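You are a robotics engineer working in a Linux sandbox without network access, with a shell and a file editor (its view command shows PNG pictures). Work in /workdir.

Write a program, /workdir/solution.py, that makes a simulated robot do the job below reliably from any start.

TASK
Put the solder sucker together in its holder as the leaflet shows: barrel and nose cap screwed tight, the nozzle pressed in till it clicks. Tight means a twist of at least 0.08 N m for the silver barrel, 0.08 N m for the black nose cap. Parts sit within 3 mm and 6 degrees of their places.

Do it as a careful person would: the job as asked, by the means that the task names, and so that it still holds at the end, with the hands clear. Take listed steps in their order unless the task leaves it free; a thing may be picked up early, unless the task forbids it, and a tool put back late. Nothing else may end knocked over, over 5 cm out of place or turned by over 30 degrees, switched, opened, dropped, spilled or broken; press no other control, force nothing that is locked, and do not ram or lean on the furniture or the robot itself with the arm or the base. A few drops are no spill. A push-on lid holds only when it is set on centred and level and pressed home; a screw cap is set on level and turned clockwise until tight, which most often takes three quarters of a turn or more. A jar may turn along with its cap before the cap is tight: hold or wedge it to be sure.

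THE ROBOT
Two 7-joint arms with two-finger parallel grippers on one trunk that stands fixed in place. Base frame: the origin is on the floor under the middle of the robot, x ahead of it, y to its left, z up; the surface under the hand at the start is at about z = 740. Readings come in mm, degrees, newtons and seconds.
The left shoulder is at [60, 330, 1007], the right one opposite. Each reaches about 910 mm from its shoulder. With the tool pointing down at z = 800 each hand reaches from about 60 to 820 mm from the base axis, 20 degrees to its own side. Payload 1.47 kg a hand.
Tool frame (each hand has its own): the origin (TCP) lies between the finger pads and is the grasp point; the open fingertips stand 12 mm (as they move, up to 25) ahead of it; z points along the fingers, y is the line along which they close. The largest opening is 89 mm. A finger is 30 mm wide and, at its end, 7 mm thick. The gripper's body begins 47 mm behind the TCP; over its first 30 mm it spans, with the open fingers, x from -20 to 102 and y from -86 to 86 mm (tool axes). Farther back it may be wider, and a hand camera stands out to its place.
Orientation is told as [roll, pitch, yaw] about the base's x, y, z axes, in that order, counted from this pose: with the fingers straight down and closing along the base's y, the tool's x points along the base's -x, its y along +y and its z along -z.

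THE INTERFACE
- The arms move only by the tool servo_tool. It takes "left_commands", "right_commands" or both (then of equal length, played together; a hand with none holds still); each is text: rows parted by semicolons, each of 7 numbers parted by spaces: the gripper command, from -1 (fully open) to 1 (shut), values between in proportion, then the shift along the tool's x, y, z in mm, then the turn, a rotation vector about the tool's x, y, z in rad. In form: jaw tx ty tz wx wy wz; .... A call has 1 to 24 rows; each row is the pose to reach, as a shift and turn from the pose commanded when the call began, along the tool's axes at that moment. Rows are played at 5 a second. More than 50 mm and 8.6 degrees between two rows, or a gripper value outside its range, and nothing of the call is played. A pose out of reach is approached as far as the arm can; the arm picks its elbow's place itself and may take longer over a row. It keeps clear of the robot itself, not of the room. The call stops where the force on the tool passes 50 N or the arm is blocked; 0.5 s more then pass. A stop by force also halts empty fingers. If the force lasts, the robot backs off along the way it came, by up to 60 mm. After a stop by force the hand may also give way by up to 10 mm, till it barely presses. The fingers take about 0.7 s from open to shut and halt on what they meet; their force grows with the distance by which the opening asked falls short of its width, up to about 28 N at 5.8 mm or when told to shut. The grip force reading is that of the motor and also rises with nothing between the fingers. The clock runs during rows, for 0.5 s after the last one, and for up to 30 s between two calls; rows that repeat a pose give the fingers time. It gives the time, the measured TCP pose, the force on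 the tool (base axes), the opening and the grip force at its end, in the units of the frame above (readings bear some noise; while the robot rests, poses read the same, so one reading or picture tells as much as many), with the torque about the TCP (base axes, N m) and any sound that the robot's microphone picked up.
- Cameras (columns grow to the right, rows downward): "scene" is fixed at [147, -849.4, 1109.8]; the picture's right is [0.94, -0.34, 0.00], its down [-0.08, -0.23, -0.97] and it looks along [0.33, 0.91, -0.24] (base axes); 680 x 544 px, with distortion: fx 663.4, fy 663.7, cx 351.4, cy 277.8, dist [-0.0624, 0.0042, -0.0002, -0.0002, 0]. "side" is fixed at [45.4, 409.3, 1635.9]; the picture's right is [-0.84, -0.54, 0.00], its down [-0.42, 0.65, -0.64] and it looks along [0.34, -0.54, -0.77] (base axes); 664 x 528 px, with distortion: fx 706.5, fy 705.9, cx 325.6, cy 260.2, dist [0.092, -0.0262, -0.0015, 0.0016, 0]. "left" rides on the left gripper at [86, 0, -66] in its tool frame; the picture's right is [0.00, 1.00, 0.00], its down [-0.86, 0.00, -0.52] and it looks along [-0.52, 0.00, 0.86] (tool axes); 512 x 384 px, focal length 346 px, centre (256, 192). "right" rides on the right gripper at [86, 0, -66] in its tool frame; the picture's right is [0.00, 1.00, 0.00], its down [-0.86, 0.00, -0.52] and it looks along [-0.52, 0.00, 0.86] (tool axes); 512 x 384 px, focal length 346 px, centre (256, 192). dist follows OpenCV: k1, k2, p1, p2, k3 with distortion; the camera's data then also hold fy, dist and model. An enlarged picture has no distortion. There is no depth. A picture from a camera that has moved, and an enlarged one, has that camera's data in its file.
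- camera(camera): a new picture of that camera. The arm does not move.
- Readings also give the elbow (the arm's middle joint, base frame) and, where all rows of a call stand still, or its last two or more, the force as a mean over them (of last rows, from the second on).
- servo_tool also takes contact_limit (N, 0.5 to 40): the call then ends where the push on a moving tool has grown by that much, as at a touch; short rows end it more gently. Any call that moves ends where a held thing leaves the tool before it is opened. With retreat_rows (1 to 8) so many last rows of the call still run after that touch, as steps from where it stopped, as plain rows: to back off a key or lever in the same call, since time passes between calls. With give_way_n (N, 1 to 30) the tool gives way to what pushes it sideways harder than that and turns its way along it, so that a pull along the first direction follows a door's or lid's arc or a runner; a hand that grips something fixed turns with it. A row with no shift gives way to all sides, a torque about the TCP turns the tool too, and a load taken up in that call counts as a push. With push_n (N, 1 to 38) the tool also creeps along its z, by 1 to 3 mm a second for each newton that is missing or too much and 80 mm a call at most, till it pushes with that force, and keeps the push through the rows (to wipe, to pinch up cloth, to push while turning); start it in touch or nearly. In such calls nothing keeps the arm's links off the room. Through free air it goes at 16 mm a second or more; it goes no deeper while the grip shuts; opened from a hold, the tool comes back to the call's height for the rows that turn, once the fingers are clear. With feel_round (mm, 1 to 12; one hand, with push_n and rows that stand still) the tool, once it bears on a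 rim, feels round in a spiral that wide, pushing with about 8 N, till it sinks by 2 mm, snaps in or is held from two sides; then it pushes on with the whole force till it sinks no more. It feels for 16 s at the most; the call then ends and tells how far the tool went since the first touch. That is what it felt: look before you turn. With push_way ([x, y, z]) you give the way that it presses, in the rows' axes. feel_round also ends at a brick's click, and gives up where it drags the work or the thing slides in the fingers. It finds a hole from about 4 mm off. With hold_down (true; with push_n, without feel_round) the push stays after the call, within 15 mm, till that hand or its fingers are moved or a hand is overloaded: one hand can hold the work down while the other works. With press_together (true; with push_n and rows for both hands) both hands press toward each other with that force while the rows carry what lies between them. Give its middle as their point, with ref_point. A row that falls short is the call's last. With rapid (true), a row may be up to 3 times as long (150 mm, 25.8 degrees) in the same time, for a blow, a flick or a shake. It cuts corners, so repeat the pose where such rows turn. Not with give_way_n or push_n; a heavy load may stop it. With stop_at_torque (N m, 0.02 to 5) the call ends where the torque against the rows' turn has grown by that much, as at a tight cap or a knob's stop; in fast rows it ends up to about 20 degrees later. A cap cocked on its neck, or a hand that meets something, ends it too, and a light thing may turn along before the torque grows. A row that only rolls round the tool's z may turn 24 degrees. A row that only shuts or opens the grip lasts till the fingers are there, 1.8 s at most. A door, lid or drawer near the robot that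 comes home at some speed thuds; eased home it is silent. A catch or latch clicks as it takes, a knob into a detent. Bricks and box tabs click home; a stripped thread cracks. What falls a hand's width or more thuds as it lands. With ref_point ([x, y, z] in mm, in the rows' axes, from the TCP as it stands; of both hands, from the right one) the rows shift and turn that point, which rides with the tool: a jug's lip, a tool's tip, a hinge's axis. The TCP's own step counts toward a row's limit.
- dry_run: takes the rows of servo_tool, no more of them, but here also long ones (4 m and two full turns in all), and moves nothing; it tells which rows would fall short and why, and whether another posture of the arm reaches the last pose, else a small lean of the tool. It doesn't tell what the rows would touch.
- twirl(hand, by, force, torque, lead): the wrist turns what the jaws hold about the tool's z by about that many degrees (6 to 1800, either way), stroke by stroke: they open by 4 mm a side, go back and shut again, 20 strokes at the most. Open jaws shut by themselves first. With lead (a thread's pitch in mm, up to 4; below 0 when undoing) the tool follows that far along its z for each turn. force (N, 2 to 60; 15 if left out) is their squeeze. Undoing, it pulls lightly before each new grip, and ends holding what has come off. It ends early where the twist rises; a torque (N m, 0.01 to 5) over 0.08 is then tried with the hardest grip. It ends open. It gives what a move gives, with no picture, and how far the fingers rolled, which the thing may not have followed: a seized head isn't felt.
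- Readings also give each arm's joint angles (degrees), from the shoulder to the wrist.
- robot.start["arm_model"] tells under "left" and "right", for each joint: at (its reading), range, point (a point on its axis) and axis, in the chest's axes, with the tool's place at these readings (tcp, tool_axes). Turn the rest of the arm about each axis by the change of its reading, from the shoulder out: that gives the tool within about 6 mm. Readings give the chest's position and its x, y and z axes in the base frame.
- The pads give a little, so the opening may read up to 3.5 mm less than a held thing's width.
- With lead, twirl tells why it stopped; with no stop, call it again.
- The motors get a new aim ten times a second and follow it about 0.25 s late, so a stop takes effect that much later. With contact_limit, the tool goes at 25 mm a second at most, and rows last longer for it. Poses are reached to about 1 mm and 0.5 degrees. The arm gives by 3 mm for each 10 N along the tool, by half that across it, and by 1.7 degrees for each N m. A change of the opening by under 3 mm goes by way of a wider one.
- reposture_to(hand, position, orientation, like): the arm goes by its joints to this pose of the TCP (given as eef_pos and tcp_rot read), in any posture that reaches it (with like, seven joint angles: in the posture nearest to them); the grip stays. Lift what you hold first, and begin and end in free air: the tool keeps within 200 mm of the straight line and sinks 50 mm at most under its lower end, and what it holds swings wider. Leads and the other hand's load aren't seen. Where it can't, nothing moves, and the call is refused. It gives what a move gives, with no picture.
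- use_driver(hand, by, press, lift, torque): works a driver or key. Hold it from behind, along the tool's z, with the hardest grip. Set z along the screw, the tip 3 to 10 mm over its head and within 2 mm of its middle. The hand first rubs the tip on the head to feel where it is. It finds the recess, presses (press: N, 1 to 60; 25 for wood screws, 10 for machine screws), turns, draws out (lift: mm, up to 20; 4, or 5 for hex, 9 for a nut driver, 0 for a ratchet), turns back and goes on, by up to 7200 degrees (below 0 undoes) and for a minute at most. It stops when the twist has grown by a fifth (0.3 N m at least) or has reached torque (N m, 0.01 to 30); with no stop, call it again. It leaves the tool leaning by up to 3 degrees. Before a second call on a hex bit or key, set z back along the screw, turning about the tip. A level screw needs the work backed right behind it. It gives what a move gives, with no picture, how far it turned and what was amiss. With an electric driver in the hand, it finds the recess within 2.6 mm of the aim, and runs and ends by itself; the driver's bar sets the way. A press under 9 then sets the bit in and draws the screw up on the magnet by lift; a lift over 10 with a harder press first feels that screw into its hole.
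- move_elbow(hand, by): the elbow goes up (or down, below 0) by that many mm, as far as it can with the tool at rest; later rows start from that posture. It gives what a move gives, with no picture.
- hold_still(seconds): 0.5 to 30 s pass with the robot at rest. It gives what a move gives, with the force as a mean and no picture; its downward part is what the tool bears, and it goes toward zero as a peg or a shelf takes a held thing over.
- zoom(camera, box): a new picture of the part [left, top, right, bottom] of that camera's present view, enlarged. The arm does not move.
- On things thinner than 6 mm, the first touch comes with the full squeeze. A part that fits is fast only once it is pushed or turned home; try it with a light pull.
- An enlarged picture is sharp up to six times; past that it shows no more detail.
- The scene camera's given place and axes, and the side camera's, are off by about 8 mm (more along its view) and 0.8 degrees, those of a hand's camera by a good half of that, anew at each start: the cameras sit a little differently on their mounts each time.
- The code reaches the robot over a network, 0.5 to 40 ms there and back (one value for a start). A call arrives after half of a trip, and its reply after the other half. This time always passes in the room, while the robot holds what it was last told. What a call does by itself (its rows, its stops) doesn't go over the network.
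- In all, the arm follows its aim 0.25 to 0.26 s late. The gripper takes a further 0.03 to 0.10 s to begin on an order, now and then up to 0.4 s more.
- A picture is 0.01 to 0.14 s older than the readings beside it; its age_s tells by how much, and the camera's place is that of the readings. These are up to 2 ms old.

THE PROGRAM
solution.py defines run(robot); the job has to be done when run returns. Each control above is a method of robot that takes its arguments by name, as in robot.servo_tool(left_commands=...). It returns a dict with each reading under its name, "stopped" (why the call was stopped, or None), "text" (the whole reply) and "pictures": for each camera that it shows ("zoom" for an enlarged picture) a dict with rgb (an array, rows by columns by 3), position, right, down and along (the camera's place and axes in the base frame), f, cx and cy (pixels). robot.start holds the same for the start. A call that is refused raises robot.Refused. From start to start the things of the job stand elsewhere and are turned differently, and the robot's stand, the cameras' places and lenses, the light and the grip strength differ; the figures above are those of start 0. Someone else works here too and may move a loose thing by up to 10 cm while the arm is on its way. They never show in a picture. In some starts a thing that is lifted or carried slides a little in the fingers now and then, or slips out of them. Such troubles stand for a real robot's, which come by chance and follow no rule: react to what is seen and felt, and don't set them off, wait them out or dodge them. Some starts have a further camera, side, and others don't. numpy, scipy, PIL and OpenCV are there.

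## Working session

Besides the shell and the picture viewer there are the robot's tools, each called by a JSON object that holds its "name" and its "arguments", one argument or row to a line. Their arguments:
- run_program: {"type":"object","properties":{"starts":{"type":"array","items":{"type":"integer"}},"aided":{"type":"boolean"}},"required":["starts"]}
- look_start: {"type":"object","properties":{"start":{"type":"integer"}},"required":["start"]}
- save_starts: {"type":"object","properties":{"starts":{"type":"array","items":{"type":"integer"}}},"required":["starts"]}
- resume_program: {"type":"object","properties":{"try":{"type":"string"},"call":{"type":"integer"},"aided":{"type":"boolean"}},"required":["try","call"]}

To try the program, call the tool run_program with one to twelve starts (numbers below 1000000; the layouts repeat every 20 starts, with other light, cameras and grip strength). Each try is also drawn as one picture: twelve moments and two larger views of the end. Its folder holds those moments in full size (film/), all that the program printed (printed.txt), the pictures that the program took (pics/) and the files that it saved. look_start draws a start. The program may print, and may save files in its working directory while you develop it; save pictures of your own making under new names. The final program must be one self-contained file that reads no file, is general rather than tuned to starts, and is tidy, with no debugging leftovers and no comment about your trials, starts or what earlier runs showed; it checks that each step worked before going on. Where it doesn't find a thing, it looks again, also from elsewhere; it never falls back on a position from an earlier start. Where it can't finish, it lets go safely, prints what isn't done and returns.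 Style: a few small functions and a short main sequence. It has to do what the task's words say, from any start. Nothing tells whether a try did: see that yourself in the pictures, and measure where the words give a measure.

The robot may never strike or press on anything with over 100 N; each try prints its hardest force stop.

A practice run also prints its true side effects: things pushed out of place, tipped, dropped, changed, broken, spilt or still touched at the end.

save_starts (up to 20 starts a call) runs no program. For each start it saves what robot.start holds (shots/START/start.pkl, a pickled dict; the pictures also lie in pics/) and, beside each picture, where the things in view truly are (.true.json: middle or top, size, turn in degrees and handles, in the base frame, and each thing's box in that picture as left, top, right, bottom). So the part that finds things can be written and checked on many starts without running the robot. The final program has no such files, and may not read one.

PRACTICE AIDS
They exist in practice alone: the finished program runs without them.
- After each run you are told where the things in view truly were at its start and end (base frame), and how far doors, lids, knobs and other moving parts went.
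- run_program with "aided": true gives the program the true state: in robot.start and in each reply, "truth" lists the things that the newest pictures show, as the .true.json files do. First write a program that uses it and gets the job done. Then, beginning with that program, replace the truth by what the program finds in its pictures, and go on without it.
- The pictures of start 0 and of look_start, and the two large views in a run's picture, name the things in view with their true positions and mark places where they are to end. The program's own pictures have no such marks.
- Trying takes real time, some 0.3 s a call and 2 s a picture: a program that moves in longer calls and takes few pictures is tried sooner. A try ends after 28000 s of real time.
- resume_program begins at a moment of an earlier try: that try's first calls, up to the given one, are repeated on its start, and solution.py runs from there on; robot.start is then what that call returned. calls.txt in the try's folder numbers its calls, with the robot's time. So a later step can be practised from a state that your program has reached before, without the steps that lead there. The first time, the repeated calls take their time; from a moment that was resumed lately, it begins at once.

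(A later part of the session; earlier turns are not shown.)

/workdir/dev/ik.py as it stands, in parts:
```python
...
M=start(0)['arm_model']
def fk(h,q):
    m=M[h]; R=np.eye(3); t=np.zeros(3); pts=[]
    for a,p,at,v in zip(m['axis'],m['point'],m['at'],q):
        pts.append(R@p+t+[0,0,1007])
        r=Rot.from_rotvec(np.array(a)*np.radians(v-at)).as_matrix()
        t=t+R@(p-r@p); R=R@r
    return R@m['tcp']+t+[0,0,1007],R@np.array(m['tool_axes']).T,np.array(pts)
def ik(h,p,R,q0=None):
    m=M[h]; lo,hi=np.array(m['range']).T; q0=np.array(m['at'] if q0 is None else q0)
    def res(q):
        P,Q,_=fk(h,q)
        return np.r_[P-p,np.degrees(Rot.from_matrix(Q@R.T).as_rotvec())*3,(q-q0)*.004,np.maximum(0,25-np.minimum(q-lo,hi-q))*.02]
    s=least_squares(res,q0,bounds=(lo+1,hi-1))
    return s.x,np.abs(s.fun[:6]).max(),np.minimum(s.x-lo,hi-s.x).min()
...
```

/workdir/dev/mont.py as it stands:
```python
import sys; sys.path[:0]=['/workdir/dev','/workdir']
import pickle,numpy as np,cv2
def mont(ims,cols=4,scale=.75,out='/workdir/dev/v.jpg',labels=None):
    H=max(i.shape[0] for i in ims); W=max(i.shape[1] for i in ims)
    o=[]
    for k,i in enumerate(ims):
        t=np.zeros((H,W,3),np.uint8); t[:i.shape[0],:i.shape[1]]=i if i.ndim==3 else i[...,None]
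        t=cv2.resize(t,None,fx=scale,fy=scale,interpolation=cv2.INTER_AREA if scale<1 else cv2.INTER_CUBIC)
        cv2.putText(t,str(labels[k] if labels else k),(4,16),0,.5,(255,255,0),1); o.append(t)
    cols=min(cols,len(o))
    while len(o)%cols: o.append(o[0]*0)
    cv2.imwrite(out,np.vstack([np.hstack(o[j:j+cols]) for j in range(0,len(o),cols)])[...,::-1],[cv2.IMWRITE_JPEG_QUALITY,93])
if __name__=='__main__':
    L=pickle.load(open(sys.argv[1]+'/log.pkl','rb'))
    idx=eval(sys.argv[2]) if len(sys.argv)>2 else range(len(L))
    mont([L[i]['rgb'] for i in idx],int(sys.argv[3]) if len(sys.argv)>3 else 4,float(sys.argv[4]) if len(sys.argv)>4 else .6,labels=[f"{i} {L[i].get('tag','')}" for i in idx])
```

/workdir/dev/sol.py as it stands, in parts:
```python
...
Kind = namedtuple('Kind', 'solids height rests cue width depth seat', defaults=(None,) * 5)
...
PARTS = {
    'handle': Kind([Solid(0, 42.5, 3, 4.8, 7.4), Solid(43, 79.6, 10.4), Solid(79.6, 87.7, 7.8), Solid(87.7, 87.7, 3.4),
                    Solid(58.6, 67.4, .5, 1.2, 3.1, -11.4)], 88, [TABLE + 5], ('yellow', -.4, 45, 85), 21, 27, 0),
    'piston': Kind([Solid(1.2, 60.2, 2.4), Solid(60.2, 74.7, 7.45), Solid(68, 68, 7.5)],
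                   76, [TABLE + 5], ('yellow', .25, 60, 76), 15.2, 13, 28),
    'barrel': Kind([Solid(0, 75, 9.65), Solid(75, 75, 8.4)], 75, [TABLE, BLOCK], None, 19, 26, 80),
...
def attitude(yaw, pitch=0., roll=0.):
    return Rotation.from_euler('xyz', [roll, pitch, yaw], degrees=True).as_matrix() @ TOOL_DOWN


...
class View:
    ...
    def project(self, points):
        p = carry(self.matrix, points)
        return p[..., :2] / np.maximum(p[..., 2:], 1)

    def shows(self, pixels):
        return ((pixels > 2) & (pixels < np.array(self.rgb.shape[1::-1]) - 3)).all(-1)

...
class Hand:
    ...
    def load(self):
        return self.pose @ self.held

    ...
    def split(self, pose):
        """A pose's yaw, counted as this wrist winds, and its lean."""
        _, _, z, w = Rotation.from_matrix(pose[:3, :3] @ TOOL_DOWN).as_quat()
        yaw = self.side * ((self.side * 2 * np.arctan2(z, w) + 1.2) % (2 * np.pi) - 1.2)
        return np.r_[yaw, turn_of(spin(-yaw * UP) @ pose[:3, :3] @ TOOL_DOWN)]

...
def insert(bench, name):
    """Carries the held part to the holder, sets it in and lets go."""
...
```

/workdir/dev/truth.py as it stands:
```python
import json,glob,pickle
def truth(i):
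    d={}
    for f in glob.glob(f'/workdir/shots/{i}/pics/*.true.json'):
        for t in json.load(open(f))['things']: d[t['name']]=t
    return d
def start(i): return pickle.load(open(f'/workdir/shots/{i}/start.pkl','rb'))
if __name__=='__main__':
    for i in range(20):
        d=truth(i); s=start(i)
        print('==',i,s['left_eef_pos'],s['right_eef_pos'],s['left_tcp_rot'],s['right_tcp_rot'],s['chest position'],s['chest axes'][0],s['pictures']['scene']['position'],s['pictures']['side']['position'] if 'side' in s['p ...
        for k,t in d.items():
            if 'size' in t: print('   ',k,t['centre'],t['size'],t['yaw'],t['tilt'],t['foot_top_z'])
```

{"name": "run_program", "arguments": {
  "starts": [0,2,7,9,13],
  "aided": true
}}

```text
start 0: the program ran to its end; ended at 442 s after 268 calls; force stops 0; side effects: none; picture: runs/024_start0/film.png
truly, at the start (base frame, mm): blue sucker handle middle [377.0, 0.0, 789.0], turned -115.0 degrees; brass piston middle [416.0, 81.0, 783.0], turned -115.0 degrees; steel spring middle [564.0, 129.0, 760.0], turned -52.0 degrees; yellow filter middle [329.0, 5.0, 771.0], turned 112.0 degrees; silver barrel middle [546.0, 8.0, 777.0], turned -5.0 degrees; black nose cap middle [307.0, 70.0, 774.0], turned -177.0 degrees; white nozzle middle [274.0, 46.0, 774.0], turned -115.0 degrees; sucker parts block middle [347.0, 65.0, 753.0], turned -115.0 degrees; silver heat sink middle [445.0, -390.0, 750.0], turned -95.0 degrees; yellow taped transformer middle [325.0, -390.0, 754.0], turned -84.0 degrees; leaflet middle [759.0, -107.0, 873.0], turned -85.0 degrees; brown flat box left side middle [401.0, -476.0, 741.0], turned to 0.0 degrees (shut 90.0, open 0.0); brown flat box left back ear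 middle [493.0, -476.0, 741.0], turned to 0.0 degrees (shut 90.0, open 0.0); brown flat box left front ear middle [307.0, -476.0, 741.0], turned to -0.0 degrees (shut 90.0, open 0.0); brown flat box left lid wing middle [583.0, -486.0, 741.0], turned to 0.0 degrees (shut 90.0, open 0.0)
truly, at the end (base frame, mm): blue sucker handle middle [369.0, 42.0, 776.0], turned -88.0 degrees; brass piston middle [468.0, 26.0, 746.0], turned -153.0 degrees; steel spring middle [571.0, -71.0, 747.0], turned 9.0 degrees; yellow filter middle [327.0, -21.0, 745.0], turned 124.0 degrees; silver barrel middle [543.0, 9.0, 777.0], turned -18.0 degrees; black nose cap middle [309.0, 70.0, 774.0], turned -173.0 degrees; white nozzle middle [310.0, -21.0, 746.0], turned -150.0 degrees; silver heat sink middle [445.0, -390.0, 750.0], turned -95.0 degrees; yellow taped transformer middle [325.0, -390.0, 754.0], turned -84.0 degrees; brown flat box left side middle [401.0, -476.0, 741.0], turned to 0.0 degrees (shut 90.0, open 0.0); brown flat box left back ear middle [493.0, -476.0, 741.0], turned to 0.0 degrees (shut 90.0, open 0.0); brown flat box left front ear middle [307.0, -476.0, 741.0], turned to -0.0 degrees (shut 90.0, open 0.0); brown flat box left lid wing middle [583.0, -486.0, 741.0], turned to 0.0 degrees (shut 90.0, open 0.0); brown flat box middle [402.0, -590.0, 741.0], turned -90.0 degrees; brown flat box back wall middle [493.0, -590.0, 741.0], turned to -0.0 degrees (shut 90.0, open 0.0); brown flat box front wall middle [310.0, -590.0, 741.0], turned to -0.0 degrees (shut 90.0, open 0.0)
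truly, parts that move: brown flat box left side turns from 90 (shut) to 0 (open) degrees: 0 at the start, 0 to 0 on the way, 0 at the end; brown flat box left back ear turns from 90 (shut) to 0 (open) degrees: 0 at the start, 0 to 0 on the way, 0 at the end; brown flat box left front ear turns from 90 (shut) to 0 (open) degrees: -0 at the start, -0 to -0 on the way, -0 at the end; brown flat box left lid wing turns from 90 (shut) to 0 (open) degrees: 0 at the start, 0 to 0 on the way, 0 at the end; brown flat box back wall turns from 90 (shut) to 0 (open) degrees: -0 at the start, -0 to -0 on the way, -0 at the end; brown flat box front wall turns from 90 (shut) to 0 (open) degrees: -0 at the start, -0 to -0 on the way, -0 at the end

start 2: the program ran to its end; ended at 432 s after 259 calls; force stops 0; side effects: pu spring on the floor; picture: runs/024_start2/film.png
truly, at the start (base frame, mm): blue sucker handle middle [544.0, 71.0, 789.0], turned -89.0 degrees; brass piston middle [543.0, 161.0, 783.0], turned -89.0 degrees; steel spring middle [284.0, -37.0, 760.0], turned -157.0 degrees; yellow filter middle [429.0, 162.0, 771.0], turned -89.0 degrees; silver barrel middle [554.0, -55.0, 777.0], turned -115.0 degrees; black nose cap middle [474.0, 97.0, 774.0], turned -3.0 degrees; white nozzle middle [431.0, 66.0, 774.0], turned -89.0 degrees; silver heat sink middle [495.0, -340.0, 750.0], turned -95.0 degrees; yellow taped transformer middle [375.0, -340.0, 754.0], turned -84.0 degrees; brown flat box left side middle [451.0, -426.0, 741.0], turned to 0.0 degrees (shut 90.0, open 0.0); brown flat box left back ear middle [543.0, -426.0, 741.0], turned to 0.0 degrees (shut 90.0, open 0.0); brown flat box left front ear middle [357.0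, -426.0, 741.0], turned to -0.0 degrees (shut 90.0, open 0.0); sucker parts block middle [488.0, 116.0, 753.0], turned -89.0 degrees; brown flat box left lid wing middle [633.0, -436.0, 741.0], turned to 0.0 degrees (shut 90.0, open 0.0); brown flat box middle [452.0, -540.0, 741.0], turned -90.0 degrees; brown flat box back wall middle [543.0, -540.0, 741.0], turned to -0.0 degrees (shut 90.0, open 0.0)
truly, at the end (base frame, mm): blue sucker handle middle [592.0, 74.0, 765.0], turned -62.0 degrees; brass piston middle [451.0, -19.0, 746.0], turned -176.0 degrees; steel spring middle [558.0, -1641.0, 7.0], turned -87.0 degrees; yellow filter middle [384.0, 214.0, 745.0], turned 165.0 degrees; silver barrel middle [551.0, -55.0, 777.0], turned -106.0 degrees; black nose cap middle [475.0, 83.0, 774.0], turned -6.0 degrees; white nozzle middle [357.0, 52.0, 746.0], turned -1.0 degrees; yellow taped transformer middle [375.0, -340.0, 754.0], turned -84.0 degrees; silver heat sink middle [495.0, -340.0, 750.0], turned -95.0 degrees; brown flat box left side middle [451.0, -426.0, 741.0], turned to 0.0 degrees (shut 90.0, open 0.0); brown flat box left front ear middle [357.0, -426.0, 741.0], turned to -0.0 degrees (shut 90.0, open 0.0); brown flat box left back ear middle [543.0, -426.0, 741.0], turned to 0.0 degrees (shut 90.0, open 0.0); brown flat box middle [452.0, -540.0, 741.0], turned -90.0 degrees; brown flat box front wall middle [360.0, -540.0, 741.0], turned to -0.0 degrees (shut 90.0, open 0.0); brown flat box wall top middle [334.0, -540.0, 741.0], turned to -0.0 degrees (shut 90.0, open 0.0); brown flat box back wall middle [543.0, -540.0, 741.0], turned to -0.0 degrees (shut 90.0, open 0.0)
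truly, parts that move: brown flat box left side turns from 90 (shut) to 0 (open) degrees: 0 at the start, 0 to 0 on the way, 0 at the end; brown flat box left back ear turns from 90 (shut) to 0 (open) degrees: 0 at the start, 0 to 0 on the way, 0 at the end; brown flat box left front ear turns from 90 (shut) to 0 (open) degrees: -0 at the start, -0 to -0 on the way, -0 at the end; brown flat box left lid wing turns from 90 (shut) to 0 (open) degrees: 0 at the start, 0 to 0 on the way, 0 at the end; brown flat box back wall turns from 90 (shut) to 0 (open) degrees: -0 at the start, -0 to -0 on the way, -0 at the end; brown flat box front wall turns from 90 (shut) to 0 (open) degrees: -0 at the start, -0 to -0 on the way, -0 at the end; brown flat box wall top turns from 90 (shut) to 0 (open) degrees: -0 at the start, -0 to -0 on the way, -0 at the end

start 7: the program ran to its end; ended at 391 s after 246 calls; force stops 0; side effects: none; picture: runs/024_start7/film.png
truly, at the start (base frame, mm): blue sucker handle middle [600.0, -71.0, 789.0], turned -94.0 degrees; brass piston middle [608.0, 19.0, 783.0], turned -94.0 degrees; steel spring middle [612.0, -187.0, 760.0], turned -61.0 degrees; yellow filter middle [503.0, 5.0, 771.0], turned 161.0 degrees; silver barrel middle [355.0, -174.0, 777.0], turned 27.0 degrees; black nose cap middle [546.0, 19.0, 774.0], turned 74.0 degrees; white nozzle middle [488.0, -65.0, 774.0], turned -94.0 degrees; yellow taped transformer middle [375.0, -490.0, 754.0], turned -84.0 degrees; sucker parts block middle [549.0, -21.0, 753.0], turned -94.0 degrees; silver heat sink middle [495.0, -490.0, 750.0], turned -95.0 degrees; brown flat box left front ear middle [357.0, -576.0, 741.0], turned to -0.0 degrees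 (shut 90.0, open 0.0)
truly, at the end (base frame, mm): blue sucker handle middle [593.0, -78.0, 810.0], turned -94.0 degrees; brass piston middle [607.0, 19.0, 783.0], turned -102.0 degrees; steel spring middle [600.0, -148.0, 747.0], turned 11.0 degrees; yellow filter middle [505.0, -25.0, 773.0], turned -173.0 degrees; silver barrel middle [357.0, -176.0, 777.0], turned 22.0 degrees; black nose cap middle [544.0, -37.0, 774.0], turned -58.0 degrees; white nozzle middle [490.0, -31.0, 772.0], turned 178.0 degrees; yellow taped transformer middle [375.0, -490.0, 754.0], turned -84.0 degrees; silver heat sink middle [495.0, -490.0, 750.0], turned -95.0 degrees; brown flat box left side middle [452.0, -576.0, 741.0], turned to 0.0 degrees (shut 90.0, open 0.0); brown flat box left front ear middle [357.0, -576.0, 741.0], turned to -0.0 degrees (shut 90.0, open 0.0); brown flat box left back ear middle [543.0, -576.0, 741.0], turned to 0.0 degrees (shut 90.0, open 0.0)
truly, parts that move: brown flat box left front ear turns from 90 (shut) to 0 (open) degrees: -0 at the start, -0 to -0 on the way, -0 at the end; brown flat box left side turns from 90 (shut) to 0 (open) degrees: 0 at the start, 0 to 0 on the way, 0 at the end; brown flat box left back ear turns from 90 (shut) to 0 (open) degrees: 0 at the start, 0 to 0 on the way, 0 at the end; brown flat box left lid wing turns from 90 (shut) to 0 (open) degrees: 0 at the start, 0 to 0 on the way, 0 at the end

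start 9: the program ran to its end; ended at 429 s after 260 calls; force stops 0; side effects: none; picture: runs/024_start9/film.png
truly, at the start (base frame, mm): blue sucker handle middle [418.0, 108.0, 789.0], turned -97.0 degrees; brass piston middle [429.0, 198.0, 783.0], turned -97.0 degrees; steel spring middle [496.0, -53.0, 760.0], turned -1.0 degrees; yellow filter middle [371.0, 191.0, 771.0], turned 166.0 degrees; silver barrel middle [501.0, 145.0, 777.0], turned 6.0 degrees; black nose cap middle [348.0, 123.0, 774.0], turned 110.0 degrees; white nozzle middle [306.0, 119.0, 774.0], turned -97.0 degrees; sucker parts block middle [369.0, 160.0, 753.0], turned -97.0 degrees; yellow taped transformer middle [325.0, -290.0, 754.0], turned -84.0 degrees; silver heat sink middle [445.0, -290.0, 750.0], turned -95.0 degrees; leaflet middle [709.0, 45.0, 873.0], turned -89.0 degrees
truly, at the end (base frame, mm): blue sucker handle middle [392.0, 44.0, 751.0], turned -42.0 degrees; brass piston middle [405.0, 148.0, 772.0], turned -27.0 degrees; steel spring middle [483.0, -32.0, 747.0], turned 25.0 degrees; yellow filter middle [371.0, 191.0, 771.0], turned 166.0 degrees; silver barrel middle [541.0, 101.0, 750.0], turned 58.0 degrees; black nose cap middle [362.0, 165.0, 774.0], turned -139.0 degrees; white nozzle middle [315.0, 106.0, 780.0], turned -117.0 degrees; silver heat sink middle [445.0, -290.0, 750.0], turned -95.0 degrees; brown flat box left side middle [401.0, -376.0, 741.0], turned to 0.0 degrees (shut 90.0, open 0.0); brown flat box left back ear middle [492.0, -376.0, 741.0], turned to 0.0 degrees (shut 90.0, open 0.0); yellow taped transformer middle [325.0, -290.0, 754.0], turned -84.0 degrees; brown flat box left front ear middle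 [307.0, -376.0, 741.0], turned to -0.0 degrees (shut 90.0, open 0.0); brown flat box middle [401.0, -490.0, 741.0], turned -90.0 degrees; brown flat box back wall middle [493.0, -490.0, 741.0], turned to -0.0 degrees (shut 90.0, open 0.0); brown flat box left lid wing middle [582.0, -386.0, 741.0], turned to 0.0 degrees (shut 90.0, open 0.0); brown flat box front wall middle [310.0, -490.0, 741.0], turned to -0.0 degrees (shut 90.0, open 0.0)
truly, parts that move: brown flat box left side turns from 90 (shut) to 0 (open) degrees: 0 at the start, 0 to 0 on the way, 0 at the end; brown flat box left back ear turns from 90 (shut) to 0 (open) degrees: 0 at the start, 0 to 0 on the way, 0 at the end; brown flat box left front ear turns from 90 (shut) to 0 (open) degrees: -0 at the start, -0 to -0 on the way, -0 at the end; brown flat box back wall turns from 90 (shut) to 0 (open) degrees: -0 at the start, -0 to -0 on the way, -0 at the end; brown flat box left lid wing turns from 90 (shut) to 0 (open) degrees: 0 at the start, 0 to 0 on the way, 0 at the end; brown flat box front wall turns from 90 (shut) to 0 (open) degrees: -0 at the start, -0 to -0 on the way, -0 at the end

start 13: the program ran to its end; ended at 425 s after 248 calls; force stops 0; side effects: none; picture: runs/024_start13/film.png
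truly, at the start (base frame, mm): blue sucker handle middle [502.0, 59.0, 789.0], turned -94.0 degrees; brass piston middle [509.0, 150.0, 783.0], turned -94.0 degrees; steel spring middle [541.0, -117.0, 760.0], turned -150.0 degrees; yellow filter middle [483.0, 106.0, 771.0], turned -116.0 degrees; silver barrel middle [593.0, 164.0, 777.0], turned 132.0 degrees; black nose cap middle [393.0, 112.0, 774.0], turned -94.0 degrees; white nozzle middle [390.0, 65.0, 774.0], turned -94.0 degrees; sucker parts block middle [451.0, 109.0, 753.0], turned -94.0 degrees; leaflet middle [719.0, -86.0, 873.0], turned -90.0 degrees; silver heat sink middle [495.0, -340.0, 750.0], turned -95.0 degrees; yellow taped transformer middle [375.0, -340.0, 754.0], turned -84.0 degrees; brown flat box left side middle [451.0, -426.0, 741.0], turned to 0.0 degrees (shut 90.0, open 0.0); brown flat box left front ear middle [357.0, -426.0, 741.0], turned to -0.0 degrees (shut 90.0, open 0.0); brown flat box left back ear middle [542.0, -426.0, 741.0], turned to 0.0 degrees (shut 90.0, open 0.0)
truly, at the end (base frame, mm): blue sucker handle middle [502.0, 59.0, 789.0], turned -94.0 degrees; brass piston middle [604.0, -23.0, 746.0], turned 14.0 degrees; steel spring middle [559.0, -122.0, 747.0], turned -123.0 degrees; yellow filter middle [481.0, 98.0, 771.0], turned -117.0 degrees; silver barrel middle [593.0, 162.0, 777.0], turned 146.0 degrees; black nose cap middle [396.0, 105.0, 774.0], turned -97.0 degrees; white nozzle middle [407.0, 79.0, 772.0], turned 179.0 degrees; yellow taped transformer middle [375.0, -340.0, 754.0], turned -84.0 degrees; silver heat sink middle [495.0, -340.0, 750.0], turned -95.0 degrees; brown flat box left side middle [451.0, -426.0, 741.0], turned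 to 0.0 degrees (shut 90.0, open 0.0); brown flat box left front ear middle [357.0, -426.0, 741.0], turned to -0.0 degrees (shut 90.0, open 0.0); brown flat box left back ear middle [542.0, -426.0, 741.0], turned to 0.0 degrees (shut 90.0, open 0.0); brown flat box middle [451.0, -540.0, 741.0], turned -90.0 degrees; brown flat box front wall middle [360.0, -540.0, 741.0], turned to -0.0 degrees (shut 90.0, open 0.0); brown flat box wall top middle [334.0, -540.0, 741.0], turned to -0.0 degrees (shut 90.0, open 0.0); brown flat box back wall middle [543.0, -540.0, 741.0], turned to -0.0 degrees (shut 90.0, open 0.0)
truly, parts that move: brown flat box left side turns from 90 (shut) to 0 (open) degrees: 0 at the start, 0 to 0 on the way, 0 at the end; brown flat box left front ear turns from 90 (shut) to 0 (open) degrees: -0 at the start, -0 to -0 on the way, -0 at the end; brown flat box left back ear turns from 90 (shut) to 0 (open) degrees: 0 at the start, 0 to 0 on the way, 0 at the end; brown flat box front wall turns from 90 (shut) to 0 (open) degrees: -0 at the start, -0 to -0 on the way, -0 at the end; brown flat box wall top turns from 90 (shut) to 0 (open) degrees: -0 at the start, -0 to -0 on the way, -0 at the end; brown flat box back wall turns from 90 (shut) to 0 (open) degrees: -0 at the start, -0 to -0 on the way, -0 at the end; brown flat box left lid wing turns from 90 (shut) to 0 (open) degrees: 0 at the start, 0 to 0 on the way, 0 at the end
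```

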